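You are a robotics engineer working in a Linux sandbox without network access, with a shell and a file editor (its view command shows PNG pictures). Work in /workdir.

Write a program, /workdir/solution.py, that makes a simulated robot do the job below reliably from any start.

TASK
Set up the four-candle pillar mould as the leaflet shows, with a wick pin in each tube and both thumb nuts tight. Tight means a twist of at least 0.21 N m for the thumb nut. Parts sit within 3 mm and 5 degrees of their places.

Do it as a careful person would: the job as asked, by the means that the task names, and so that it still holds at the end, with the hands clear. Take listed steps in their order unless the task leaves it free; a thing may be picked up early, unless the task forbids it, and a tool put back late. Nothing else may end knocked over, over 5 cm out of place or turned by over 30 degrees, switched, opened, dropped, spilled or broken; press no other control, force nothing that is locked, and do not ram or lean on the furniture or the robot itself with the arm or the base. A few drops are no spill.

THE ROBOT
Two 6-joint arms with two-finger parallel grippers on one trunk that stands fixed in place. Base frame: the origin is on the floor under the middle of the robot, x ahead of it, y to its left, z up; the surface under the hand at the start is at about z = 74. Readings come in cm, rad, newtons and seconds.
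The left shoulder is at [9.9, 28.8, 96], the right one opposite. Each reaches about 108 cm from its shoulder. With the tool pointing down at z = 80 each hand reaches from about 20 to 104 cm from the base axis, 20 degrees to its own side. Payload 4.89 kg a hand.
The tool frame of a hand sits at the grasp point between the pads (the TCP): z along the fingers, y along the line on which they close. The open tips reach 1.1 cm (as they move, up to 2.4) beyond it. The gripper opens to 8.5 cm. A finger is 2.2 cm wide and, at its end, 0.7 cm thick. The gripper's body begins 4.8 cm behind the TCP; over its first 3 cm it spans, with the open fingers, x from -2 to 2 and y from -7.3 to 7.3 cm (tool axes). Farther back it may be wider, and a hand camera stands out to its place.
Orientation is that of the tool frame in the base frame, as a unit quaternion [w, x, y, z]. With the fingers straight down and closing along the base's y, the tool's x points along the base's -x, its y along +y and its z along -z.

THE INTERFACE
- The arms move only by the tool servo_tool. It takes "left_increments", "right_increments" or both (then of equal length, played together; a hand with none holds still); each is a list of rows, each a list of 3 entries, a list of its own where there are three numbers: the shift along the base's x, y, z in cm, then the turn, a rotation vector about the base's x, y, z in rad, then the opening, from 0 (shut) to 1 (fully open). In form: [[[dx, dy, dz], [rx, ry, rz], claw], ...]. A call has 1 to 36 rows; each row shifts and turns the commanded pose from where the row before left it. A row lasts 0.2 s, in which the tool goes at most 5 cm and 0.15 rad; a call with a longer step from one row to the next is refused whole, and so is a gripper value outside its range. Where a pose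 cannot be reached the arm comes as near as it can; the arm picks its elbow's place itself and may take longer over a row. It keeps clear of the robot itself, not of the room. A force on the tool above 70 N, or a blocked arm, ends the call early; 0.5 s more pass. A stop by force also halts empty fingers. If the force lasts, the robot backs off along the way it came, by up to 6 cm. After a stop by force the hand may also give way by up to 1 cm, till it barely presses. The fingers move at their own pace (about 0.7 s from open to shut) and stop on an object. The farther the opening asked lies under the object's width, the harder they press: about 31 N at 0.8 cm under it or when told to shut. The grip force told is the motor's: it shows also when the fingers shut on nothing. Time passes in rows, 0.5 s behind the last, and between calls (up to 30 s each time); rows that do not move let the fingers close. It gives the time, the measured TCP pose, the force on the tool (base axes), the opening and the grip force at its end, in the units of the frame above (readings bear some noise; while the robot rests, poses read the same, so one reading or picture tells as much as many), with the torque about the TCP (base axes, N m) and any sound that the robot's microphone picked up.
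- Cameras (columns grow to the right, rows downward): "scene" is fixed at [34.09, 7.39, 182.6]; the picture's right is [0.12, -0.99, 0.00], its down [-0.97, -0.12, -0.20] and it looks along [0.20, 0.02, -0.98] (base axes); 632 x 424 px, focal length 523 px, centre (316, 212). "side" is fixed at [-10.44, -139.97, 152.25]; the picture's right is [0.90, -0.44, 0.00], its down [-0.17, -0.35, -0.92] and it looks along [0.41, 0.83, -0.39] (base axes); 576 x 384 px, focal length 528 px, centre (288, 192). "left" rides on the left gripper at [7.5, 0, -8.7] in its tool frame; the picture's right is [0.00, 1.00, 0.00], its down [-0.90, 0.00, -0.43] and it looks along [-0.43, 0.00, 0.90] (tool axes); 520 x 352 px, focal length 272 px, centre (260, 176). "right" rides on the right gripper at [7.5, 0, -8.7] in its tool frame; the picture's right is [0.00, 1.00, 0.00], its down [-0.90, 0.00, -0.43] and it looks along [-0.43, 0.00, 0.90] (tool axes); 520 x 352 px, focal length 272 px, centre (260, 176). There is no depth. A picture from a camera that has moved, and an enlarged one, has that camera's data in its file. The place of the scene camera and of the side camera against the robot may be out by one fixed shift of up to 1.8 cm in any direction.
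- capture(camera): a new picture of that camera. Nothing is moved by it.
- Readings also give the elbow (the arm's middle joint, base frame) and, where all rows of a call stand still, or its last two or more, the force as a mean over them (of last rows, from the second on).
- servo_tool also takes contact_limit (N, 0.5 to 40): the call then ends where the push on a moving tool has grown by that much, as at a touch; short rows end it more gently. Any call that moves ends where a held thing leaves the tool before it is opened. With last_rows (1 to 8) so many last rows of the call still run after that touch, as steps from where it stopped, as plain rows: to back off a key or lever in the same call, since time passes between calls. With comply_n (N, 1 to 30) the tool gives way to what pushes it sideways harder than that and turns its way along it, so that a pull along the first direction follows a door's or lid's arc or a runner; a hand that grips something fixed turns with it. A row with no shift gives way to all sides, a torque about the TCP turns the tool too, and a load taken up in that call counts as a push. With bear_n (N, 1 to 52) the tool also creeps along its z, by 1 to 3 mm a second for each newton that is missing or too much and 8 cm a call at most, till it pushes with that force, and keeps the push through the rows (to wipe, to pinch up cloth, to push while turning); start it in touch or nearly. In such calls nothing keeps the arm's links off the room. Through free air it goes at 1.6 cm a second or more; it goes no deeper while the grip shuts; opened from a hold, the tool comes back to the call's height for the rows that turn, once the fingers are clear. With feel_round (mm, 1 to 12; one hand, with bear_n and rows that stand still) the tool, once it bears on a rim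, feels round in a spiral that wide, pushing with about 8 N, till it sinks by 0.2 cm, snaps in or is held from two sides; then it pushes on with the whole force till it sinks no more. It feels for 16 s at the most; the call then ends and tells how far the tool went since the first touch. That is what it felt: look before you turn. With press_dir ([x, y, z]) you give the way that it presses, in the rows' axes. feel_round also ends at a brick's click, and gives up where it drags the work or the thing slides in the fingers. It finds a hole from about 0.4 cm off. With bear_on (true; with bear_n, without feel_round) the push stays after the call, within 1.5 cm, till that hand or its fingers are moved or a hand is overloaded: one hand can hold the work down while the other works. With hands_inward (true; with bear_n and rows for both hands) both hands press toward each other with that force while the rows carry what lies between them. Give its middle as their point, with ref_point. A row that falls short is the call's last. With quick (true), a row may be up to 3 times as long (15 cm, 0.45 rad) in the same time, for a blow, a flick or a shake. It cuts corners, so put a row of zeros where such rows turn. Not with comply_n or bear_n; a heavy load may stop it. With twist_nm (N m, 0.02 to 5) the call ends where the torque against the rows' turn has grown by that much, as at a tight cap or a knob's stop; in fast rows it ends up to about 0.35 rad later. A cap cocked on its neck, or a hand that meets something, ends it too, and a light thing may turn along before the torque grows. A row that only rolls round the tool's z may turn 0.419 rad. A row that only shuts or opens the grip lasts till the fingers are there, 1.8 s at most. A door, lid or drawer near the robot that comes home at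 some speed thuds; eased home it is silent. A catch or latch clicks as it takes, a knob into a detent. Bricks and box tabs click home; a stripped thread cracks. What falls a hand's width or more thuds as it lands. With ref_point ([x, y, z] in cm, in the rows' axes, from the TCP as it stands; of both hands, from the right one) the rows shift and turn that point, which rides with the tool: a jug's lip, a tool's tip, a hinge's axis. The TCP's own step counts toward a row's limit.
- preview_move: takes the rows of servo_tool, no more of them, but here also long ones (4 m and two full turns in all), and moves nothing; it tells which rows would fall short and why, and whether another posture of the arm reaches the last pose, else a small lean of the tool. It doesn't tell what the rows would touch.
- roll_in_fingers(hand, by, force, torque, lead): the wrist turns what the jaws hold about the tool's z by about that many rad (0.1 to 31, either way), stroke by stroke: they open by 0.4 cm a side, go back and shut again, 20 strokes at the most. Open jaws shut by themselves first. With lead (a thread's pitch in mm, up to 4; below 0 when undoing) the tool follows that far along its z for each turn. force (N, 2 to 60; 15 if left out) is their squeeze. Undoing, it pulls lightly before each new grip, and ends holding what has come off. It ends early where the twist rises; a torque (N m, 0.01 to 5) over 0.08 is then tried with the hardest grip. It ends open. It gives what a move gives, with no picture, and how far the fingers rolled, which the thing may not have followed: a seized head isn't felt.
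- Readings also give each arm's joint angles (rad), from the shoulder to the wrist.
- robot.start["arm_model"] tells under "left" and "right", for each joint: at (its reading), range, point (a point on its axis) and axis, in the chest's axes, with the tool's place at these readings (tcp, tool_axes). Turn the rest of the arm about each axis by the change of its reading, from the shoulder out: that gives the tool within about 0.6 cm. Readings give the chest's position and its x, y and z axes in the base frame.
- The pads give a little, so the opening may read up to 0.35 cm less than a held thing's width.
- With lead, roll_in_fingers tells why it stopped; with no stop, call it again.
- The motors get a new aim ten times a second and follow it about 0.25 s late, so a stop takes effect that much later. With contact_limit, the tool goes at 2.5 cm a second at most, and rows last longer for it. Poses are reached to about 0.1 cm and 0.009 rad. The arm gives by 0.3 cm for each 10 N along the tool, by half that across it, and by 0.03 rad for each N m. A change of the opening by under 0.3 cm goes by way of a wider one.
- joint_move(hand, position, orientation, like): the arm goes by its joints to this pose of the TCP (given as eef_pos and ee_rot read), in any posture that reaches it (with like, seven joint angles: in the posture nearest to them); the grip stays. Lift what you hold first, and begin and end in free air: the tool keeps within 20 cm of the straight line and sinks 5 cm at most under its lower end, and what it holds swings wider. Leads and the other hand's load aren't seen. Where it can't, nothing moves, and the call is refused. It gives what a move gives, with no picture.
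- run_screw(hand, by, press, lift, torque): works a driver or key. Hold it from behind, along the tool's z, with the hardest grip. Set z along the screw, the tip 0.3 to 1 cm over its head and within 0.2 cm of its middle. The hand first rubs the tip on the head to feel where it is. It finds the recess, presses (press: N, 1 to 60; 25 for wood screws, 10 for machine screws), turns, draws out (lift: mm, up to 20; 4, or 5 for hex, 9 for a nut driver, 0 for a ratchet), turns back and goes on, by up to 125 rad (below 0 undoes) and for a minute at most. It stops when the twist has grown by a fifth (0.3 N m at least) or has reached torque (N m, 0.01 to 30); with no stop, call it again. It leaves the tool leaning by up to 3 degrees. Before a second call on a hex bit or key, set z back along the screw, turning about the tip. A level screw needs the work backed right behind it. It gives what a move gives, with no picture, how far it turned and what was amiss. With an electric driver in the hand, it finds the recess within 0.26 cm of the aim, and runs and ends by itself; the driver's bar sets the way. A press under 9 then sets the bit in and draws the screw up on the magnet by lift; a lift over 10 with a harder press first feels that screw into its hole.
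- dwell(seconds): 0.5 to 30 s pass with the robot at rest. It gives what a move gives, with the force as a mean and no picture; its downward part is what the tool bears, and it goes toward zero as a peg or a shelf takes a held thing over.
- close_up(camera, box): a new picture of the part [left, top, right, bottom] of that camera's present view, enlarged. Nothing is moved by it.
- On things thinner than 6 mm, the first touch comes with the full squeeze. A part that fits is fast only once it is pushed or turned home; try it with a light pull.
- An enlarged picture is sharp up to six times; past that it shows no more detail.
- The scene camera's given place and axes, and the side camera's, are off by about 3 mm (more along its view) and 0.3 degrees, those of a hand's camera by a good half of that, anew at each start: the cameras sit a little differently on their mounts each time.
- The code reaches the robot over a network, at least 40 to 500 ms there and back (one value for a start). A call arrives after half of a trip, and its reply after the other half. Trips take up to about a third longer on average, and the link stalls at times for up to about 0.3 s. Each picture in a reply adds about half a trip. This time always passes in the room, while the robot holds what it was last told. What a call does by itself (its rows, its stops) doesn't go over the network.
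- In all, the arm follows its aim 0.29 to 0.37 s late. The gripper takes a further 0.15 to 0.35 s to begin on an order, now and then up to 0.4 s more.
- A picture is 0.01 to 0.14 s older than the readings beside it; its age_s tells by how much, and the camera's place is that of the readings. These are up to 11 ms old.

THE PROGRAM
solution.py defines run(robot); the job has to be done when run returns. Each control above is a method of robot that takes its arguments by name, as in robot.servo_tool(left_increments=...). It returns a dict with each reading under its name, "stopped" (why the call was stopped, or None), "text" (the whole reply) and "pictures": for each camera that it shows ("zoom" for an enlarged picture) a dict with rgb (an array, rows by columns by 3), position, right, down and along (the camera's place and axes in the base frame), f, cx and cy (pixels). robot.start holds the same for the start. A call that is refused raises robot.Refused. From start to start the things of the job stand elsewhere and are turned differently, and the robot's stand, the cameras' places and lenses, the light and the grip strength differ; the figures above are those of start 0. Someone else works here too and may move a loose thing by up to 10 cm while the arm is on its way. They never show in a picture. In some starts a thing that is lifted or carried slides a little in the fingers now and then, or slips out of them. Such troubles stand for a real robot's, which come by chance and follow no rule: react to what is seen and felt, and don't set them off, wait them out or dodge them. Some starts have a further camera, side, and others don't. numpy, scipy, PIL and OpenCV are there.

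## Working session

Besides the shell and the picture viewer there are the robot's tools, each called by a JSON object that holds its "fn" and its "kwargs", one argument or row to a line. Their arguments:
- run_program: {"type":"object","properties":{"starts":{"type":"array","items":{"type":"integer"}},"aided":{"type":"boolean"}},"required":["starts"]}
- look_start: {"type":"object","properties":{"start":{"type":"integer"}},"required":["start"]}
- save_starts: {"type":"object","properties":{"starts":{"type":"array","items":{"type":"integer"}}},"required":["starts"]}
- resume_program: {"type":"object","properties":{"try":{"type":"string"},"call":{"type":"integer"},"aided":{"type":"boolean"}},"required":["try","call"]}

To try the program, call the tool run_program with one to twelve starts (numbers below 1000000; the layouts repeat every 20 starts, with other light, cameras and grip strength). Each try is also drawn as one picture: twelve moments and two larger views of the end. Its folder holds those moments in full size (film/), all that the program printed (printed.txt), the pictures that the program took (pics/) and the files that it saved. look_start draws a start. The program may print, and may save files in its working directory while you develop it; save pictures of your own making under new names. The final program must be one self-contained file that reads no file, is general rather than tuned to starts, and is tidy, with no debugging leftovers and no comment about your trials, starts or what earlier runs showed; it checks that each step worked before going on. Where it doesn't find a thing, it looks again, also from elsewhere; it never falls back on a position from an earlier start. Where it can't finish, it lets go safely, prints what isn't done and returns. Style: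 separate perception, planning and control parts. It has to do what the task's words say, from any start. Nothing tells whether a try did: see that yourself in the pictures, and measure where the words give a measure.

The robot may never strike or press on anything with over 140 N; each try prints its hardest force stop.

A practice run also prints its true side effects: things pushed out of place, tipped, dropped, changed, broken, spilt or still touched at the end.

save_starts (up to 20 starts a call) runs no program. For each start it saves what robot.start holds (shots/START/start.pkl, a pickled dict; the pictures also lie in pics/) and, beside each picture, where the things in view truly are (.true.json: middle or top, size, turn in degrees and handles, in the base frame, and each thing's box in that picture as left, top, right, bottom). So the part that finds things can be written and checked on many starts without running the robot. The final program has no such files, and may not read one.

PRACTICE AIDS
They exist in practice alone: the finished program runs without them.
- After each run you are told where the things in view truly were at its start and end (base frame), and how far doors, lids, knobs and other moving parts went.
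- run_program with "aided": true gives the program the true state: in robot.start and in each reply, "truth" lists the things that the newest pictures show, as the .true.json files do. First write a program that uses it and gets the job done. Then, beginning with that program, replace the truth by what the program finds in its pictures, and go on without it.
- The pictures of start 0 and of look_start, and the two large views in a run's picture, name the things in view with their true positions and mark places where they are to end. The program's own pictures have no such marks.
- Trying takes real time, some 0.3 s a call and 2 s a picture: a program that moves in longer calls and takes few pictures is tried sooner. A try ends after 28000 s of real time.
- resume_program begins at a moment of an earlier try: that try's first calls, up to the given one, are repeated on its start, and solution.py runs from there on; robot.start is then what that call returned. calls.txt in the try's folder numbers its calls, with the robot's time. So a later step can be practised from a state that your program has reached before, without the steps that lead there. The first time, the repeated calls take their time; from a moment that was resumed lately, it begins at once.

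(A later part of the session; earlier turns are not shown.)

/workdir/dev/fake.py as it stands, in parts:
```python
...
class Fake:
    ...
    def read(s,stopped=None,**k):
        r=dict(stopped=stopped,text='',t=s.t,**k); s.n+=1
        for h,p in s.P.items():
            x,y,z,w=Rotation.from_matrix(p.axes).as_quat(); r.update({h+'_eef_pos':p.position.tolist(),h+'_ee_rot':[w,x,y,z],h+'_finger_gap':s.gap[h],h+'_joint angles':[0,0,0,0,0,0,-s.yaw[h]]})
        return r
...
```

{"fn": "run_program", "kwargs": {
  "starts": [0,3,24,26],
  "aided": true
}}

```text
start 0: the program crashed; ended at 62 s after 28 calls; force stops 0; side effects: gang pin is still touched; picture: runs/017_start0/film.png
truly, at the start (base frame, cm): wick pin middle [46.1, 34.1, 80.6], turned -97.0 degrees; mould seal middle [67.7, 25.4, 75.0], turned -130.0 degrees; mould tube middle [50.9, 3.9, 78.5], turned -105.0 degrees; wick pin middle [53.8, 29.8, 80.6], turned -86.0 degrees; mould seal middle [64.0, 44.8, 75.0], turned -116.0 degrees; mould tube middle [51.1, -7.4, 78.5], turned -176.0 degrees; wick pin middle [58.3, 32.7, 80.6], turned -76.0 degrees; mould seal middle [50.5, 14.8, 75.0], turned 167.0 degrees; mould tube middle [53.9, -36.8, 78.5], turned -24.0 degrees; wick pin middle [54.2, 23.5, 80.6], turned -106.0 degrees; mould seal middle [79.4, 34.1, 75.0], turned -16.0 degrees; mould tube middle [50.0, -24.1, 78.5], turned -130.0 degrees; pouring trough middle [74.9, -5.8, 75.1], turned -102.0 degrees; spacer sleeve middle [61.0, -30.3, 75.0], turned 26.0 degrees; spacer sleeve middle [63.1, -41.6, 75.0], turned 20.0 degrees; thumb nut middle [50.4, -16.3, 74.8], turned 101.0 degrees
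truly, at the end (base frame, cm): wick pin middle [46.1, 34.0, 80.6], turned -97.0 degrees; mould seal middle [67.7, 25.4, 75.0], turned -130.0 degrees; mould tube middle [50.9, 3.9, 78.5], turned -105.0 degrees; wick pin middle [53.8, 29.8, 80.6], turned -86.0 degrees; mould seal middle [64.0, 44.8, 75.0], turned -116.0 degrees; mould tube middle [51.1, -7.4, 78.5], turned -176.0 degrees; wick pin middle [58.3, 32.7, 80.6], turned -76.0 degrees; mould seal middle [50.5, 14.8, 75.0], turned 167.0 degrees; mould tube middle [53.9, -36.8, 78.5], turned -24.0 degrees; wick pin middle [54.2, 23.5, 80.6], turned -106.0 degrees; mould seal middle [79.4, 34.1, 75.0], turned -16.0 degrees; mould tube middle [50.0, -24.1, 78.5], turned -130.0 degrees; pouring trough middle [74.9, -5.8, 75.1], turned -102.0 degrees; spacer sleeve middle [61.0, -30.3, 75.0], turned 26.0 degrees; spacer sleeve middle [63.1, -41.6, 75.0], turned 20.0 degrees; thumb nut middle [50.4, -16.3, 74.8], turned 101.0 degrees
Traceback (most recent call last):
  File "solution.py", line 1871, in run
    try: _run(_S['r'])
         ~~~~^^^^^^^^^
  File "solution.py", line 1760, in run
    job.work()
    ~~~~~~~~^^
  File "solution.py", line 1899, in _w
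    try: _drop(j,kind,roll,h)
         ~~~~~^^^^^^^^^^^^^^^
  File "solution.py", line 1876, in _drop
    b=j.bench; m=choose_move(b,b.loose_of(kind),j.shoulders,j.arm.side); j.use(m.side); j.pick(m.grasp); a=j.arm
                                                                                        ~~~~~~^^^^^^^^^
  File "solution.py", line 1528, in pick
    if kind in SEEN_IN_HAND and locate_held(arm.look(), arm.held, 0.05).score < 0.25:
                                ^^^^^^^^^^^^^^^^^^^^^^^^^^^^^^^^^^^^^^^^^^^^^
AttributeError: 'NoneType' object has no attribute 'score'

start 3: the program crashed; ended at 63 s after 29 calls; force stops 0; side effects: gang pin is still touched; picture: runs/017_start3/film.png
truly, at the start (base frame, cm): wick pin middle [50.5, 28.0, 80.6], turned -108.0 degrees; mould seal middle [73.0, 38.5, 75.0], turned -33.0 degrees; mould tube middle [55.6, -7.1, 78.5], turned -127.0 degrees; wick pin middle [49.7, 22.7, 80.6], turned -114.0 degrees; mould seal middle [64.0, 20.9, 75.0], turned 112.0 degrees; mould tube middle [52.8, -36.4, 78.5], turned -160.0 degrees; wick pin middle [60.0, 14.5, 80.6], turned -102.0 degrees; mould seal middle [84.6, 16.9, 75.0], turned 82.0 degrees; mould tube middle [57.7, -24.2, 78.5], turned 87.0 degrees; wick pin middle [60.1, 3.4, 80.6], turned -105.0 degrees; mould seal middle [53.5, 8.0, 75.0], turned -86.0 degrees; mould tube middle [81.5, -24.6, 78.5], turned -46.0 degrees; pouring trough middle [81.7, -3.9, 75.1], turned -72.0 degrees; spacer sleeve middle [69.2, -32.8, 75.0], turned 175.0 degrees; spacer sleeve middle [51.7, -49.0, 75.0], turned 34.0 degrees; thumb nut middle [50.4, -20.2, 74.8], turned 174.0 degrees
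truly, at the end (base frame, cm): wick pin middle [50.5, 28.0, 80.6], turned -108.0 degrees; mould seal middle [73.0, 38.5, 75.0], turned -33.0 degrees; mould tube middle [55.6, -7.1, 78.5], turned -127.0 degrees; wick pin middle [49.7, 22.7, 80.6], turned -114.0 degrees; mould seal middle [64.0, 20.9, 75.0], turned 112.0 degrees; mould tube middle [52.8, -36.4, 78.5], turned -160.0 degrees; wick pin middle [60.0, 14.5, 80.6], turned -102.0 degrees; mould seal middle [84.6, 16.9, 75.0], turned 82.0 degrees; mould tube middle [57.7, -24.2, 78.5], turned 87.0 degrees; wick pin middle [60.1, 3.4, 80.6], turned -109.0 degrees; mould seal middle [53.5, 8.0, 75.0], turned -86.0 degrees; mould tube middle [81.5, -24.6, 78.5], turned -46.0 degrees; pouring trough middle [81.7, -3.9, 75.1], turned -72.0 degrees; spacer sleeve middle [69.2, -32.8, 75.0], turned 175.0 degrees; spacer sleeve middle [51.7, -49.0, 75.0], turned 34.0 degrees; thumb nut middle [50.4, -20.2, 74.8], turned 174.0 degrees
Traceback (most recent call last):
  File "solution.py", line 1871, in run
    try: _run(_S['r'])
         ~~~~^^^^^^^^^
  File "solution.py", line 1760, in run
    job.work()
    ~~~~~~~~^^
  File "solution.py", line 1899, in _w
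    try: _drop(j,kind,roll,h)
         ~~~~~^^^^^^^^^^^^^^^
  File "solution.py", line 1876, in _drop
    b=j.bench; m=choose_move(b,b.loose_of(kind),j.shoulders,j.arm.side); j.use(m.side); j.pick(m.grasp); a=j.arm
                                                                                        ~~~~~~^^^^^^^^^
  File "solution.py", line 1528, in pick
    if kind in SEEN_IN_HAND and locate_held(arm.look(), arm.held, 0.05).score < 0.25:
                                ^^^^^^^^^^^^^^^^^^^^^^^^^^^^^^^^^^^^^^^^^^^^^
AttributeError: 'NoneType' object has no attribute 'score'

start 24: the program crashed; ended at 65 s after 28 calls; force stops 0; side effects: gang pin is still touched; picture: runs/017_start24/film.png
truly, at the start (base frame, cm): wick pin middle [65.9, 25.8, 80.6], turned -95.0 degrees; mould seal middle [71.3, 33.5, 75.0], turned -10.0 degrees; mould tube middle [62.4, -31.8, 78.5], turned 17.0 degrees; wick pin middle [54.8, 15.1, 80.6], turned -118.0 degrees; mould seal middle [61.6, 8.2, 75.0], turned -3.0 degrees; mould tube middle [83.6, -40.9, 78.5], turned -154.0 degrees; wick pin middle [62.9, 16.0, 80.6], turned -53.0 degrees; mould seal middle [58.6, 39.1, 75.0], turned -113.0 degrees; mould tube middle [58.5, -53.0, 78.5], turned 111.0 degrees; wick pin middle [68.1, 12.8, 80.6], turned -89.0 degrees; mould seal middle [76.9, 18.6, 75.0], turned 8.0 degrees; mould tube middle [88.2, -25.1, 78.5], turned 67.0 degrees; pouring trough middle [88.0, -3.6, 75.1], turned 92.0 degrees; spacer sleeve middle [62.4, -13.7, 75.0], turned -70.0 degrees; spacer sleeve middle [61.3, -0.7, 75.0], turned 68.0 degrees; thumb nut middle [59.2, -22.2, 74.8], turned 26.0 degrees
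truly, at the end (base frame, cm): wick pin middle [65.9, 25.8, 80.6], turned -95.0 degrees; mould seal middle [71.3, 33.5, 75.0], turned -10.0 degrees; mould tube middle [62.4, -31.8, 78.5], turned 17.0 degrees; wick pin middle [54.8, 15.1, 80.6], turned -118.0 degrees; mould seal middle [61.6, 8.2, 75.0], turned -3.0 degrees; mould tube middle [83.6, -40.9, 78.5], turned -154.0 degrees; wick pin middle [62.9, 16.0, 80.6], turned -53.0 degrees; mould seal middle [58.6, 39.1, 75.0], turned -113.0 degrees; mould tube middle [58.5, -53.0, 78.5], turned 111.0 degrees; wick pin middle [68.1, 12.8, 80.6], turned -89.0 degrees; mould seal middle [76.9, 18.6, 75.0], turned 8.0 degrees; mould tube middle [88.2, -25.1, 78.5], turned 67.0 degrees; pouring trough middle [88.0, -3.6, 75.1], turned 92.0 degrees; spacer sleeve middle [62.4, -13.7, 75.0], turned -70.0 degrees; spacer sleeve middle [61.3, -0.7, 75.0], turned 68.0 degrees; thumb nut middle [59.2, -22.2, 74.8], turned 26.0 degrees
Traceback (most recent call last):
  File "solution.py", line 1871, in run
    try: _run(_S['r'])
         ~~~~^^^^^^^^^
  File "solution.py", line 1760, in run
    job.work()
    ~~~~~~~~^^
  File "solution.py", line 1895, in _w
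    if min(abs(x-55.78),abs(x-54.5))>0.06: return _work(j)
                                                  ~~~~~^^^
  File "solution.py", line 1738, in work
    self.persist(lambda: self.advance(kind), lambda: not self.bench.open_places(kind),
    ~~~~~~~~~~~~^^^^^^^^^^^^^^^^^^^^^^^^^^^^^^^^^^^^^^^^^^^^^^^^^^^^^^^^^^^^^^^^^^^^^^
  File "solution.py", line 1728, in persist
    step()
    ~~~~^^
  File "solution.py", line 1738, in <lambda>
    self.persist(lambda: self.advance(kind), lambda: not self.bench.open_places(kind),
                         ~~~~~~~~~~~~^^^^^^
  File "solution.py", line 1682, in advance
    return self.fit(move)
           ~~~~~~~~^^^^^^
  File "solution.py", line 1655, in fit
    self.pick(move.grasp)
    ~~~~~~~~~^^^^^^^^^^^^
  File "solution.py", line 1528, in pick
    if kind in SEEN_IN_HAND and locate_held(arm.look(), arm.held, 0.05).score < 0.25:
                                ^^^^^^^^^^^^^^^^^^^^^^^^^^^^^^^^^^^^^^^^^^^^^
AttributeError: 'NoneType' object has no attribute 'score'

start 26: the program crashed; ended at 73 s after 29 calls; force stops 0; side effects: gang pin is still touched; picture: runs/017_start26/film.png
truly, at the start (base frame, cm): wick pin middle [57.3, 30.1, 80.6], turned -52.0 degrees; mould seal middle [74.0, 20.3, 75.0], turned -19.0 degrees; mould tube middle [59.9, -25.6, 78.5], turned 76.0 degrees; wick pin middle [61.8, 12.6, 80.6], turned -103.0 degrees; mould seal middle [64.7, 25.6, 75.0], turned 17.0 degrees; mould tube middle [57.1, -4.5, 78.5], turned 139.0 degrees; wick pin middle [52.6, 20.8, 80.6], turned -87.0 degrees; mould seal middle [60.3, 38.5, 75.0], turned 31.0 degrees; mould tube middle [68.5, -30.2, 78.5], turned 7.0 degrees; wick pin middle [55.8, 14.3, 80.6], turned -69.0 degrees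; mould seal middle [49.6, 7.7, 75.0], turned -65.0 degrees; mould tube middle [62.9, -53.0, 78.5], turned -55.0 degrees; pouring trough middle [81.8, -9.1, 75.1], turned 104.0 degrees; spacer sleeve middle [50.4, -20.6, 75.0], turned 73.0 degrees; spacer sleeve middle [56.0, 8.0, 75.0], turned 56.0 degrees; thumb nut middle [54.9, -13.1, 74.8], turned 76.0 degrees
truly, at the end (base frame, cm): wick pin middle [57.3, 30.1, 80.6], turned -52.0 degrees; mould seal middle [74.0, 20.3, 75.0], turned -19.0 degrees; mould tube middle [59.9, -25.6, 78.5], turned 76.0 degrees; wick pin middle [61.8, 12.6, 80.6], turned -103.0 degrees; mould seal middle [64.7, 25.6, 75.0], turned 17.0 degrees; mould tube middle [57.1, -4.5, 78.5], turned 139.0 degrees; wick pin middle [52.6, 20.7, 80.6], turned -87.0 degrees; mould seal middle [60.3, 38.5, 75.0], turned 31.0 degrees; mould tube middle [68.5, -30.2, 78.5], turned 7.0 degrees; wick pin middle [55.8, 14.3, 80.6], turned -69.0 degrees; mould seal middle [49.6, 7.7, 75.0], turned -65.0 degrees; mould tube middle [62.9, -53.0, 78.5], turned -55.0 degrees; pouring trough middle [81.8, -9.1, 75.1], turned 104.0 degrees; spacer sleeve middle [50.4, -20.6, 75.0], turned 73.0 degrees; spacer sleeve middle [56.0, 8.0, 75.0], turned 56.0 degrees; thumb nut middle [54.9, -13.1, 74.8], turned 76.0 degrees
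Traceback (most recent call last):
  File "solution.py", line 1871, in run
    try: _run(_S['r'])
         ~~~~^^^^^^^^^
  File "solution.py", line 1760, in run
    job.work()
    ~~~~~~~~^^
  File "solution.py", line 1895, in _w
    if min(abs(x-55.78),abs(x-54.5))>0.06: return _work(j)
                                                  ~~~~~^^^
  File "solution.py", line 1738, in work
    self.persist(lambda: self.advance(kind), lambda: not self.bench.open_places(kind),
    ~~~~~~~~~~~~^^^^^^^^^^^^^^^^^^^^^^^^^^^^^^^^^^^^^^^^^^^^^^^^^^^^^^^^^^^^^^^^^^^^^^
  File "solution.py", line 1728, in persist
    step()
    ~~~~^^
  File "solution.py", line 1738, in <lambda>
    self.persist(lambda: self.advance(kind), lambda: not self.bench.open_places(kind),
                         ~~~~~~~~~~~~^^^^^^
  File "solution.py", line 1682, in advance
    return self.fit(move)
           ~~~~~~~~^^^^^^
  File "solution.py", line 1655, in fit
    self.pick(move.grasp)
    ~~~~~~~~~^^^^^^^^^^^^
  File "solution.py", line 1528, in pick
    if kind in SEEN_IN_HAND and locate_held(arm.look(), arm.held, 0.05).score < 0.25:
                                ^^^^^^^^^^^^^^^^^^^^^^^^^^^^^^^^^^^^^^^^^^^^^
AttributeError: 'NoneType' object has no attribute 'score'
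```

```bash
cd /workdir/dev && cat trace.py && cat hook.py && cat exp.py && cat mk.sh
```

```text
import sys as _sys, traceback as _tb
_S={}
def _f(a,n=2): return '['+' '.join(f'{x:.{n}f}' for x in np.ravel(a))+']'
def _dump(p): return p and (p.kind.name,p.position,p.axes,p.score)
def _wrap(cls,name):
    def deco(g):
        f=getattr(cls,name); setattr(cls,name,lambda self,*a,**k:g(f,self,*a,**k))
    return deco
def _now():
    _S['t']=_S['r'].last.get('t') or _S.get('t'); return f"[{_S['r'].n} {_S['t']}]"
@_wrap(Arm,'look')
def _(f,s):
    v=f(s); j=_S['job']; b=j.bench; _S['truth']=_S['r'].last.get('truth',[])
    fr=_sys._getframe(2); label=fr.f_code.co_name
    if label=='look_from': label=fr.f_back.f_code.co_name
    keep('view',label=label,n=_S['r'].n,h=s.side,gap=s.gap,mount=s.mount,held=_dump(s.held),base=b and _dump(b.base),home=b and [(k.name,p) for k,p in b.home],loose=b and [_dump(p) for p in b.loose])
    return v
@_wrap(Arm,'feel_to')
def _(f,s,goal,*a,**k):
    r=f(s,goal,*a,**k)
    if r: log('     touch',_now(),'tcp',_f(s.pose.position),'goal z %.2f'%goal.position[2],'foot',s.held and _f(_S['job'].bench.base.local(s.load.position)+[0,0,74]),'F',s.reading[s.side+'_ft_force'],a)
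    return r
def _true(kind,p):
    T=[x for x in _S.get('truth',[]) if kind.name[-4:] in x['name']]
    if not T: return ''
    x=min(T,key=lambda x:np.linalg.norm(p-x['centre'])); return f" true {x['centre']} tilt {x.get('tilt')}"
@_wrap(Job,'take')
def _(f,s,g):
    p=g.part; log(_now(),'TAKE',p.kind.name,s.arm.side,_f(p.middle,1),'%.2f'%p.score,'stray'*p.stray,'ang',_f(np.degrees(g.pose.tool_angles[:2]),0),'room %.2f gap %.1f'%(g.room,g.gap),_true(p.kind,p.middle)); f(s,g)
    log('     got gap',s.arm.gap,'N',s.arm.reading[s.arm.side+'_grasp_force'],'held',_f(s.arm.held.position),_f(s.arm.held.axis))
@_wrap(Job,'set_down')
def _(f,s):
    k=s.arm.held.kind; f(s); log('     SETDOWN',_now(),_f(s.focus,1),_true(k,s.focus))
@_wrap(Arm,'release')
def _(f,s):
    if s.load.lowest<TABLE+1.5 and s.held.kind is not PIN or s.pose.axis[2]>-.9: log('     release ang',_f(np.degrees(s.pose.tool_angles[:2]),0),'slant %.0f low %.2f'%(np.degrees(s.load.slant),s.load.lowest))
    f(s)
@_wrap(Job,'look_round')
def _(f,s,spot,kind,**k):
    log('   round',_now(),kind.name,_f(spot,1),k); f(s,spot,kind,**k)
@_wrap(Arm,'can_reach')
def _(f,s,g):
    r=f(s,g)
    if not r: log('     no reach',_f(g.position,1),_f(np.degrees(g.tool_angles[:2]),0))
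    return r
for _n in ('feel_round','spin'):
    def _g(f,s,*a,_n=_n):
        f(s,*a); log('    ',_n,_now(),'foot',_f(_S['job'].bench.base.local(s.load.position)+[0,0,74]),'F',s.reading[s.side+'_ft_force'])
    _wrap(Arm,_n)(_g)
@_wrap(Arm,'roll')
def _(f,s,*a):
    r=f(s,*a); log('     ROLL',_now(),a,r,_f(s.pose.position)); return r
@_wrap(Job,'inspect')
def _(f,s,kind,place):
    r=f(s,kind,place); p=seated(kind,place,s.bench.base).middle; log('     inspect',r,_f(p,1),_true(kind,p)); return r
_fs=find_stray
def find_stray(views,kind,known,centre):
    keep('stray',n=_S['r'].n,kind=kind.name,known=[_dump(p) for p in known],centre=centre)
    p=_fs(views,kind,known,centre); log('     stray',_now(),p and (_f(p.middle),_f(p.axis),'%.2f'%p.score,_true(kind,p.middle))); return p
@_wrap(Job,'insert')
def _(f,s,place):
    f(s,place); log('     IN',_now(),place,'foot',_f(s.bench.base.local(s.arm.load.position)+[0,0,74]))
_lh=locate_held
def locate_held(view,held,*a,**k):
    r=_lh(view,held,*a,**k); T=[x for x in _S['r'].last.get('truth',[]) if held.kind.name[-4:] in x['name']]
    t=''
    if T:
        x=min(T,key=lambda x:np.linalg.norm(view.tool.world(held.middle)-x['centre'])); t=f" true mid {_f(view.tool.local(x['centre']))} tilt {x.get('tilt')}"
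    if r.score<0.5 or np.linalg.norm(r.middle-held.middle)>0.22: log('     hold',_now(),'mid',_f(r.middle),'axis',_f(r.axis[:2],3),'%.2f'%r.score,t); return r
@_wrap(Bench,'follow_base')
def _(f,s,view,held=None):
    b=s.base; r=f(s,view,held)
    if not r or flat_distance(b.position,s.base.position)>0.05: log('     base',_now(),r,_f(s.base.position[:2]-b.position[:2]),'%.4f %.2f'%(s.base.heading-b.heading,s.base.score))
    return r
@_wrap(Job,'survey')
def _(f,s):
    f(s); log(_now(),'survey',_f(s.bench.base.position),[len(s.bench.loose_of(k)) for k in LEAFLET_ORDER],[_f(a.mount,3) for a in s.arms.values()])
def print(*a,_p=print,**k):
    _p(*a,**k)
    if not k: _p('##',_now(),*a,file=open('log.txt','a'))
_init=Job.__init__
def _i(s,robot): _init(s,robot); _S['job']=s
Job.__init__=_i
_run=run
def run(robot):
    _S['r']=_Spy(robot)
    try: _run(_S['r'])
    except BaseException: log(_tb.format_exc()); raise
    finally: log('END',_now(),'real %.0f'%(_tm.time()-_T0))
EXTRA=False


# ---- development hooks ----
import pickle as _pk, time as _tm
_LOG=[]; _T0=_tm.time()
def log(*a): print(*a,file=open("log.txt","a"))
def keep(tag,**d):
    _pk.dump(dict(tag=tag,**d),open('rec.pkl','ab'))
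class _Spy:
    def __init__(s,robot): s._r=robot; s.start=robot.start; s.Refused=robot.Refused; s.n=0; s.last=robot.start
    def __getattr__(s,name):
        f=getattr(s._r,name)
        def g(**k):
            r=f(**k); s.n+=1; s.last=r if name!='preview_move' else s.last
            d={a:b for a,b in r.items() if a!='pictures'}
            pics={c:dict(p,rgb=cv2.imencode('.png',p['rgb'])[1].tobytes()) for c,p in (r.get('pictures') or {}).items()}
            keep('call',n=s.n,name=name,args=k,reply=d,pics=pics)
            extra=[l for l in r['text'].split('\n') if not l.startswith(('left_','right_','chest','t:','left joints','right joints','stops so far','truth'))]
            if name not in('capture','close_up','preview_move') and (any('changed by as much' not in l for l in extra+[r['stopped']] if l)): log(f"   [{s.n} t={r.get('t')}] {name}",r['stopped'] and r['stopped'][:70],[l[:400] for l in extra if l!=r['stopped'] and 'changed by as much' not in l])
            return r
        return g
def _drop(j,kind,roll,height):
    b=j.bench; m=choose_move(b,b.loose_of(kind),j.shoulders,j.arm.side); j.use(m.side); j.pick(m.grasp); a=j.arm
    P=plan_set_down(a.held,a.gap,b,a.shoulder,a.pose.position)[0]
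    g=aloft(Pose.of_tool(P.position,np.random.uniform(-.8,.8),0,roll*(1 if a.side=='right' else -1)),a.held).shifted(3*UP*(roll>.5))
    a.travel(g.shifted(np.r_[P.position[:2]-a.held.carried_by(g).middle[:2],0]))
    if height: a.feel_to(a.pose.shifted((TABLE+height-a.load.lowest)*UP))
    j.focus=a.load.middle; a.release(); log('DROP',kind.name,_f(j.focus),_now()); a.move(a.pose.at_height(99))
def _recover(j,kind):
    b=j.bench
    def step():
        if j.arm.held: return j.set_down()
        if b.lacks(kind): j.search(kind)
        for p in b.loose_of(kind):
            if p.stray and not p.stands_on_table: return j.move_aside(p)
    try: j.persist(step,lambda:not b.lacks(kind) and all(p.stands_on_table for p in b.loose_of(kind)),5)
    except Impasse as e: print(e); return False
    log('RECOVERED',kind.name,_now()); return True
_work=Job.work
def _w(j):
    x=j.robot.start['right_eef_pos'][0]
    if min(abs(x-55.78),abs(x-54.5))>0.06: return _work(j)
    j.survey(); np.random.seed(int(x*10)); lost=set()
    for kind,roll,h in [(PIN,.7,2),(NUT,1.2,0),(TUBE,.6,4),(SEAL,1.2,0),(SPACER,.9,6),(PIN,.1,0),(NUT,.2,0),(SEAL,.3,0),(TUBE,.05,0),(SPACER,.2,0),(NUT,1.0,0),(SEAL,1.0,0)]:
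        if kind in lost or _tm.time()-_T0>3000: continue
        try: _drop(j,kind,roll,h)
        except Setback as e: print(e); j.focus=j.arm.pose.position
        if not _recover(j,kind): lost.add(kind)
Job.work=_w
#!/bin/bash
# mk.sh exp | dev | final
cd /workdir
case $1 in
 exp) cat dev/src/[a-e]_*.py dev/hook.py dev/trace.py dev/exp.py > solution.py;;
 dev) cat dev/src/[a-e]_*.py dev/hook.py dev/trace.py > solution.py;;
 final) cat dev/src/[a-e]_*.py > solution.py;;
esac
python3 -c "import ast;ast.parse(open('solution.py').read())"; date
```

```bash
cd /workdir/dev && cat src/e_job.py
```

```text
class Job:
    """The steps of the leaflet, each of them checked."""

    def __init__(self, robot):
        self.robot = robot
        self.arms = {side: Arm(robot, side) for side in ("right", "left")}
        self.shoulders = {side: arm.shoulder for side, arm in self.arms.items()}
        self.arm = self.arms["right"]
        self.bench = None
        self.focus = None
        self.tight = False

    # ---- taking turns and looking round -----------------------------------------------------

    def park(self, arm):
        outward = 1 if arm.side == "left" else -1
        y = np.clip(self.bench.base.position[1] + 44 * outward, -50, 45)
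        arm.travel(Pose.of_tool([40, y, 112]), FULL_GAP)

    def use(self, side):
        if self.arm.side != side:
            self.park(self.arm)
            self.arm = self.arms[side]

    def use_hand_for(self, poses, spare):
        """Changes hands if the one at work has too little reach to spare and the other has more."""
        self.use(max(self.arms, key=lambda side: 0.1 * (side == self.arm.side) + min(
            [spare] + [spare_reach(self.shoulders[side], pose) for pose in poses])))

    def look_from(self, pose):
        arm = self.arm
        pose = pose.at_height(max(pose.position[2], aloft(pose, arm.held).position[2]))
        arm.travel(within_reach(arm.shoulder, pose, 3.0), None if arm.held else FULL_GAP)
        return arm.look()

    def first_look(self):
        """Finds the base with the right hand's camera."""
        views = (self.look_from(viewpoint(np.array([x, y, TABLE]), 47, 0, 0.1, 0.25))
                 for x, y in ((66, -10), (76, -25), (58, -20), (76, -5)))
        start = View(self.robot.start["pictures"]["right"], self.arm.gap)
        for view in chain([start], views):
            base = find_plate(view, BASE, view.open_view)
            if base.score > 0.6:
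                return base
        raise Impasse("the base is nowhere to be seen")

    def survey(self):
        """Both cameras look at the base from several sides, to learn their mounts, and at the parts."""
        self.bench = bench = Bench(self.first_look())
        self.park(self.arms["left"])
        of_base, of_table = {}, {}
        for side, outward in (("right", -1), ("left", 1)):
            self.use(side)
            centre = bench.base.at(BASE_TOP - TABLE)
            of_table[side] = [self.look_from(viewpoint(centre + [-8, 33 * outward, 0], 47, 0, 0.1, 0.25))]
            of_base[side] = [self.look_from(viewpoint(centre + [-2, 5 * outward, 0], 46, 0, 0.1, 0.2))]
            of_base[side] += [self.look_from(viewpoint(centre, distance, yaw * outward, tilt))
                              for yaw, tilt, distance in ((1.4, 0.15, 36), (0, 0, 28), (-1.4, 0.15, 36))]
        mounts, bench.base, _ = calibrate(of_base, bench.base)
        for side, mount in mounts.items():
            self.arms[side].mount = mount
            for view in of_table[side] + of_base[side][:2]:
                view.remount(mount)
                bench.take_in(view)
        self.focus = bench.base.position

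    def look_at_base(self):
        """Looks at the base from above, and seeks it anew if it isn't where it was."""
        bench = self.bench
        for distance, yaw in ((38, 0), (48, 0.8), (48, -0.8)):
            view = self.look_from(viewpoint(bench.base.position, distance, yaw, 0, 0.22))
            if bench.follow_base(view, self.arm.held):
                return view
            before, bench.base = bench.base, find_plate(view, BASE, view.open_view)
            if abs(wrapped(bench.base.heading - before.heading)) > np.pi / 2:
                bench.base = bench.base.turned(np.pi * UP, bench.base.position)
            if flat_distance(bench.base.position, before.position) < 15 and bench.follow_base(view, self.arm.held):
                return view
            bench.base = before
        raise Impasse("the base is nowhere to be seen")

    def check_base(self, view):
        """Tells whether the base is where it was; if not, it is found again."""
        unmoved = self.bench.follow_base(view, self.arm.held)
        if not unmoved:
            self.look_at_base()
        return unmoved

    def look_round(self, spot, kind, closer=False):
        """Looks at a spot from three sides for a part of this kind, standing or fallen."""
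        bench, views = self.bench, []
        target = np.r_[spot[:2], max(spot[2], TABLE + 1.5)]
        poses = [viewpoint(target, 32, yaw, -0.2) for yaw in (0, 2.0, -2.0)]
        self.use_hand_for(poses, 3)
        for pose in poses:
            views.append(self.look_from(pose))
            bench.take_in(views[-1])
            if kind is not NUT:
                bench.take_in_home(views[-1], kind)
            if not bench.lacks(kind):
                return
        while kind is not TROUGH and bench.lacks(kind):
            part = find_stray(views, kind, bench.assembly() + bench.loose, target)
            if part is None:
                return
            if not closer and np.linalg.norm(part.middle - target) > 8:
                return self.look_round(part.middle, kind, closer=True)
            bench.loose.append(part)

    def search(self, kind):
        """Looks for the missing parts of a kind: where something went wrong, then all over the table."""
        bench = self.bench
        view = self.look_at_base()
        bench.take_in(view)
        if kind is not NUT:
            bench.take_in_home(view, kind)
        spots = [np.r_[self.focus[:2], TABLE]]
        for grid in (product((-12, 8), (-45, -15, 15, 45)), product((-16, 2, 16), (-55, -28, 0, 28, 55))):
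            spots += sorted((bench.base.position + [x, y, 0] for x, y in grid),
                            key=lambda spot: flat_distance(spot, self.focus))
        for spot in spots:
            if not bench.lacks(kind):
                return
            self.look_round(spot, kind)
        if bench.lacks(kind):
            raise Impasse(f"a {kind.name} is nowhere to be found")

    # ---- taking a part and setting it aside -------------------------------------------------

    def take(self, grasp):
        """Goes down round a part, ready to stop at a touch, and shuts the fingers on it."""
        arm, kind = self.arm, grasp.part.kind
        arm.travel(aloft(grasp.pose), grasp.gap)
        if arm.feel_to(grasp.pose.shifted(0.1 * UP)):
            if arm.pose.position[2] > grasp.pose.position[2] + 0.35:
                raise Setback(f"the fingers met something on their way to the {kind.name}")
            arm.move(arm.pose.shifted(0.2 * UP))
        else:
            arm.settle(grasp.pose, 0.15)
        arm.set_jaws(0)
        if not arm.grips(kind) or arm.gap > grasp.width + 0.4:
            arm.set_jaws(grasp.gap)
            raise Setback(f"the fingers missed the {kind.name}")
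        arm.held = in_fingers(grasp.part, arm.pose)

    def pick(self, grasp):
        """Takes a standing part, after a close look at it."""
        arm, bench, part, kind = self.arm, self.bench, grasp.part, grasp.part.kind
        if not part.stray:
            arm.travel(aloft(grasp.pose), FULL_GAP)
            seen = [other for other in bench.take_in(arm.look())
                    if other.kind is kind and flat_distance(other.middle, part.middle) < 1.8]
            bench.forget(part)
            if not seen:
                raise Setback(f"the {kind.name} isn't where it was")
            part = seen[0]
        bench.forget(part)
        self.take(plan_grasp(part, bench.obstacles()))
        if kind in SEEN_IN_HAND and locate_held(arm.look(), arm.held, 0.05).score < 0.25:
            arm.release()
            raise Setback(f"the {kind.name} sits wrongly in the fingers")

    def draw_out(self, height):
        """Lifts the held part, but lets it go if it is stuck."""
        arm, name = self.arm, self.arm.held.kind.name
        if arm.feel_to(arm.pose.shifted(height * UP), force=12):
            arm.release()
            raise Setback(f"the {name} is stuck")

    def set_down(self):
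        """Leaves the held part in the open, as upright as the grip allows."""
        arm, name = self.arm, self.arm.held.kind.name
        arm.travel(aloft(arm.pose, arm.held))
        poses = plan_set_down(arm.held, arm.gap, self.bench, arm.shoulder, arm.pose.position)
        pose = next(filter(arm.can_reach, poses[:30]), None)
        if pose is None:
            raise Impasse(f"there is no room to set the {name} down")
        arm.travel(aloft(pose, arm.held))
        if arm.feel_to(pose.shifted(0.8 * UP)) and arm.pose.position[2] > pose.position[2] + 1.5:
            self.bench.take_in(self.look_from(aloft(arm.pose, arm.held)))
            raise Setback(f"the {name} met something on its way to the table")
        arm.feel_to(pose.shifted(-0.8 * UP), 0.15, 3)
        self.focus = arm.load.middle
        arm.release()
        self.bench.take_in(self.look_from(viewpoint(np.r_[self.focus[:2], TABLE], 32)))

    def move_aside(self, part):
        """Takes a part as it stands or lies and sets it down in the open."""
        bench = self.bench
        if part.stands_on_table:
            grasp = plan_grasp(part, bench.obstacles(part))
            self.use_hand_for([grasp.pose], 20)
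            self.pick(grasp)
        else:
            options = plan_rescues(part, bench, self.shoulders)
            bench.forget(part)
            if not options:
                raise Setback(f"the fingers can't get at the {part.kind.name}")
            side, grasp = options[0]
            blocker = in_the_way(grasp, bench)
            if blocker and blocker.stands_on_table:
                return self.move_aside(blocker)
            self.use(side)
            self.arm.travel(aloft(Pose.of_tool(self.arm.pose.position)))
            grasps = [grasp for hand, grasp in options if hand == side and grasp.room > -0.3][:30]
            grasp = next((grasp for grasp in grasps if self.arm.can_reach(grasp.pose)), None)
            if grasp is None:
                raise Setback(f"the fingers can't get at the {part.kind.name}")
            self.take(grasp)
            self.draw_out(2.5)
        self.set_down()

    # ---- putting a part home ----------------------------------------------------------------

    def check_hold(self, view):
        """Takes note if the part has slid in the fingers. A pin is so long that any slant counts."""
        arm = self.arm
        if arm.held.kind in SEEN_IN_HAND:
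            seen = locate_held(view, arm.held, 0.05)
            if seen.score > 0.4 and (seen.kind is PIN or np.linalg.norm(seen.middle - arm.held.middle) > 0.35):
                arm.held = seen

    def lower(self, pose_at):
        """Lowers the held part from just over its place. Tells whether it went home."""
        arm, kind = self.arm, self.arm.held.kind
        end = pose_at(kind.seat - 0.3)
        end = end.at_height(max(end.position[2], PIN_TOP - PALM + 0.7))
        legs = [(pose_at(kind.entry - 0.7), 0.15), (end.shifted(UP), 0.3), (end, 0.15)]
        touched = any(arm.feel_to(goal, stride, 3) for goal, stride in legs
                      if goal.position[2] < arm.pose.position[2] - 0.1)
        if kind is NUT:
            return touched and self.start_thread()
        if touched and arm.load.position[2] > kind.seat + 0.3:
            if kind.entry == STUD_TOP:
                arm.feel_round()
            elif arm.load.position[2] < kind.entry - 0.45:
                arm.feel_to(arm.pose.at_height(end.position[2]), 0.12, 12)
        return not touched or arm.load.position[2] < kind.seat + 0.4

    def start_thread(self):
        """Turns the held nut onto its stud. Tells whether a light pull then finds it fast."""
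        arm = self.arm
        if arm.load.position[2] > NUT.entry - 0.3:
            arm.feel_round()
        arm.spin(3.0)
        return arm.feel_to(arm.pose.shifted(0.5 * UP), 0.1, 3)

    def insert(self, place):
        """Brings the held part to its place, starting over where it catches."""
        arm, bench, kind = self.arm, self.bench, self.arm.held.kind
        yaw = setting_yaw(kind, seated(kind, place, bench.base), bench.base, arm.pose.tool_angles[0])
        for nudge in ((0, 0), (0, 0), (0.12, 0.08), (-0.12, -0.08)):
            def pose_at(z):
                target = seated(kind, place, bench.base).at_height(z).shifted(np.r_[nudge, 0])
                return plan_setting(arm.held, target, yaw)

            arm.travel(beside(aloft(pose_at(kind.entry), arm.held), bench.base, arm.pose.position))
            view = arm.look()
            self.check_hold(view)
            self.check_base(view)
            arm.travel(aloft(pose_at(kind.entry), arm.held))
            if not arm.feel_to(pose_at(kind.entry + 0.7)):
                if not self.check_base(arm.look()):
                    continue
                arm.settle(pose_at(kind.entry + 0.6), 0.15 if kind is SEAL else 0.07,
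                           0.005 if kind is TROUGH else 0.015)
                if self.lower(pose_at):
                    return
            self.draw_out(max(kind.entry - arm.load.position[2], 0) + 0.7)
        raise Setback(f"the {kind.name} won't go home")

    def inspect(self, kind, place):
        """Looks at a place from above. Tells whether a part of this kind is home there."""
        bench = self.bench
        for yaw in (0, 0.9):
            view = self.look_from(aloft(Pose.of_tool(seated(kind, place, bench.base).position, yaw)))
            if self.check_base(view) and sits_home(view, seated(kind, place, bench.base)):
                bench.home.add((kind, place))
                bench.take_in(view)
                return True
        return False

    def fit(self, move):
        kind = move.grasp.part.kind
        self.use(move.side)
        self.pick(move.grasp)
        self.insert(move.place)
        if kind is NUT:
            self.arm.held = None
            self.arm.roll(25, SNUG)
            self.bench.home.add((kind, move.place))
        else:
            self.arm.release()
            if not self.inspect(kind, move.place):
                raise Setback(f"the {kind.name} isn't seen at its place")

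    def advance(self, kind):
        """Makes the next move toward having all parts of a kind home."""
        bench = self.bench
        if self.arm.held:
            return self.set_down()
        if bench.lacks(kind):
            self.search(kind)
        if not bench.open_places(kind):
            return None
        strays = [part for part in bench.loose_of(kind) if part.stray]
        if strays and not strays[0].stands_on_table:
            return self.move_aside(strays[0])
        move = choose_move(bench, strays[:1] or bench.loose_of(kind), self.shoulders, self.arm.side)
        blocker = in_the_way(move.grasp, bench)
        if blocker or move.spare < 0:
            return self.move_aside(blocker or move.grasp.part)
        return self.fit(move)

    # ---- tightening -------------------------------------------------------------------------

    def reach_for_nut(self, place):
        """Sets the open fingers round a nut that is on its thread."""
        def pose():
            return Pose.of_tool(seated(NUT, place, self.bench.base).at(0.6 + tip_reach(NUT.width)))

        self.use_hand_for([aloft(pose())], 2)
        self.check_base(self.look_from(aloft(pose())))
        self.arm.travel(aloft(pose()), NUT.width + 1.6)
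        if self.arm.feel_to(pose()):
            raise Setback("the fingers met something on their way to a thumb nut")
        self.arm.settle(pose(), 0.07)

    def run_nut(self, place, torque):
        """Turns a nut on till it takes this torque. Gives the angle that it needed."""
        self.reach_for_nut(place)
        rolled, reached = self.arm.roll(30, torque)
        if not reached:
            raise Setback("a thumb nut didn't come tight")
        return rolled

    def tighten(self):
        """Tightens the nuts by turns: one that is run down alone tips the trough over the outer tube."""
        first, second = sorted(STUDS, key=lambda place: flat_distance(
            seated(NUT, place, self.bench.base).position, self.arm.pose.position))
        if self.run_nut(first, SNUG) > 1:
            self.arm.roll(-2.5, TIGHT)
        for visit, place in enumerate((second, first) * 4):
            if self.run_nut(place, TIGHT) < 0.5 and visit >= 2:
                break
        for kind, place in ((NUT, second), (NUT, first), (TROUGH, 0.0)):
            if not self.inspect(kind, place):
                raise Setback(f"the {kind.name} isn't seen at its seat")
        self.tight = True

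    # ---- the whole job ----------------------------------------------------------------------

    def persist(self, step, done, tries):
        """Repeats a step till its aim is reached, starting afresh after each setback."""
        for _ in range(tries):
            if done():
                return
            try:
                step()
            except (Setback, self.robot.Refused) as setback:
                print(f"Trying again: {setback}.")
                self.focus = self.arm.pose.position
        if not done():
            raise Impasse("too many steps went wrong")

    def work(self):
        self.persist(self.survey, lambda: self.focus is not None, 3)
        for kind in LEAFLET_ORDER:
            self.persist(lambda: self.advance(kind), lambda: not self.bench.open_places(kind),
                         len(kind.places) + 14)
        self.persist(self.tighten, lambda: self.tight, 3)

    def leave(self):
        """Sets down what is still in the hand, and draws the hand back."""
        for step in (lambda: self.arm.held and self.set_down(), lambda: self.bench and self.park(self.arm)):
            try:
                step()
            except (Setback, Impasse, self.robot.Refused) as trouble:
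                print(f"While leaving off: {trouble}.")

    def not_done(self):
        counts = {kind: len(self.bench.open_places(kind) if self.bench else kind.places)
                  for kind in LEAFLET_ORDER}
        return ([f"{count} x {kind.name}" for kind, count in counts.items() if count]
                + ([] if self.tight else ["tightening the thumb nuts"]))


def run(robot):
    job = Job(robot)
    try:
        job.work()
    except Impasse as impasse:
        print(f"Stopping: {impasse}. Not done: {', '.join(job.not_done())}.")
    job.leave()
```

```bash
cd /workdir/dev && python3 - <<'E'
s=open('trace.py').read()
s=s.replace("'%.2f'%r.score,t); return r\n","'%.2f'%r.score,t)\n    return r\n")
open('trace.py','w').write(s)
E
grep -n "return r" trace.py; cat src/d_control.py
```

```text
22:    return r
45:    return r
52:    r=f(s,*a); log('     ROLL',_now(),a,r,_f(s.pose.position)); return r
55:    r=f(s,kind,place); p=seated(kind,place,s.bench.base).middle; log('     inspect',r,_f(p,1),_true(kind,p)); return r
70:    return r
75:    return r


# =============================================================================================
# Control
# =============================================================================================

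STILL = [0.0, 0.0, 0.0]
TOUCH = 4.0
THREAD_PITCH_MM = 1.25
SNUG, TIGHT = 0.1, 0.33


class Setback(Exception):
    """A step didn't work; it can be begun again."""


class Impasse(Exception):
    """The job can't go on."""


class Arm:
    """One arm with its gripper and camera."""

    def __init__(self, robot, side):
        self.robot, self.side = robot, side
        self.reading = robot.start
        self.opening = min(self.gap / FULL_GAP, 1.0)
        self.mount = np.zeros(6)
        self.held = None
        self.shoulder = np.add(robot.start["chest position"], robot.start["arm_model"][side]["point"][0])

    @property
    def pose(self):
        w, x, y, z = self.reading[f"{self.side}_ee_rot"]
        return Pose(np.array(self.reading[f"{self.side}_eef_pos"], float),
                    Rotation.from_quat([x, y, z, w]).as_matrix())

    @property
    def winding(self):
        """The whole turns of the wrist that the pose's yaw doesn't tell."""
        joints = self.reading[f"{self.side}_joint angles"]
        return 2 * np.pi * round((joints[0] - joints[-1] - self.pose.tool_angles[0]) / (2 * np.pi))

    @property
    def gap(self):
        return float(self.reading[f"{self.side}_finger_gap"])

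    @property
    def load(self):
        """The held part where it now is."""
        return self.held.carried_by(self.pose)

    def grips(self, kind):
        return self.gap > max(kind.width - 0.5, 0.12)

    def look(self):
        picture = self.robot.capture(camera=self.side)["pictures"][self.side]
        return View(picture, self.gap, self.mount)

    def can_reach(self, goal):
        """Whether the arm gets to the pose above this one, and down to it."""
        poses = poses_between(self.pose, aloft(goal, self.held), np.linspace(0, 1, 4), self.winding)
        rows = rows_through(poses + [goal], self.opening)
        return "every row is in reach" in self.robot.preview_move(**{f"{self.side}_increments": rows})

    def servo(self, rows, **options):
        self.reading = self.robot.servo_tool(**{f"{self.side}_increments": rows}, **options)
        stopped = self.reading["stopped"] or ""
        if self.held and "left the tool" in stopped:
            self.reading = self.robot.dwell(seconds=1.0)
        if self.held and not self.grips(self.held.kind):
            name, self.held = self.held.kind.name, None
            raise Setback(f"the {name} slipped out of the fingers")
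        if self.held and "left the tool" in stopped:
            raise Setback(f"the {self.held.kind.name} slid in the fingers")
        return bool(stopped)

    def play(self, rows, **options):
        """Runs the rows and comes to rest. Tells whether something stopped them."""
        rows = rows + [[STILL, STILL, self.opening]] * 2
        return any(self.servo(rows[first:first + 36], **options) for first in range(0, len(rows), 36))

    def move(self, goal, gap=None, stride=4.5, **options):
        if gap is not None:
            self.opening = min(gap / FULL_GAP, 1.0)
        return self.play(path_rows(self.pose, goal, self.opening, stride, self.winding), **options)

    def travel(self, goal, gap=None):
        """Rises above everything, if it isn't there yet, and goes to a pose up there."""
        above = aloft(self.pose, self.held)
        low = above.position[2] > self.pose.position[2] + 0.6
        if (low and self.move(within_reach(self.shoulder, above, 0.7), stride=3.0)
                or self.move(within_reach(self.shoulder, goal, 0.7), gap)):
            raise Setback("the arm was stopped on its way")

    def feel_to(self, goal, stride=0.45, force=TOUCH):
        """Goes slowly, ready to stop at a touch. Tells whether it touched."""
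        return self.move(goal, stride=stride, contact_limit=force)

    def settle(self, goal, tolerance, slant=0.015):
        """Closes in on a pose nearby by small corrections."""
        for _ in range(5):
            pose = self.pose
            point = self.held.position if self.held else np.zeros(3)
            miss = goal.world(point) - pose.world(point)
            turn = Rotation.from_matrix(goal.axes @ pose.axes.T).as_rotvec()
            if np.linalg.norm(turn) < slant:
                if np.hypot(*miss[:2]) < tolerance and abs(miss[2]) < 0.2:
                    return
                turn = np.zeros(3)
            gain = 1.0 if np.linalg.norm(miss) > 0.4 else 0.7
            if self.feel_to(pose.turned(gain * turn, pose.world(point)).shifted(gain * miss)):
                return

    def feel_round(self):
        """Bears lightly on a rim and feels round till the held part sinks."""
        self.servo([[STILL, STILL, self.opening]] * 2, bear_n=5, feel_round=4)

    def spin(self, angle):
        """Turns the held part about its own axis while bearing lightly on it."""
        count = int(np.ceil(angle / 0.14))
        self.play([[STILL, (self.pose.axis * angle / count).tolist(), self.opening]] * count,
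                  bear_n=4, ref_point=(self.load.position - self.pose.position).tolist())

    def roll(self, angle, torque):
        """Runs a nut along its thread. Gives the angle rolled, and whether the torque was reached."""
        rolled = 0.0
        for _ in range(4):
            self.reading = self.robot.roll_in_fingers(hand=self.side, by=angle - rolled, torque=torque,
                                                      lead=np.sign(angle) * THREAD_PITCH_MM)
            self.opening = self.gap / FULL_GAP
            rolled += np.sign(angle) * abs(self.reading["fingers rolled"])
            stopped = self.reading["stopped"] or ""
            if "nothing" in stopped:
                raise Setback("the thumb nut left the fingers")
            if stopped or abs(rolled) > abs(angle) - 1:
                break
        return abs(rolled), "torque asked for" in stopped

    def set_jaws(self, gap):
        self.opening = min(gap / FULL_GAP, 1.0)
        self.servo([[STILL, STILL, self.opening]])

    def release(self):
        self.held = None
        self.set_jaws(self.gap + 1.3)
```

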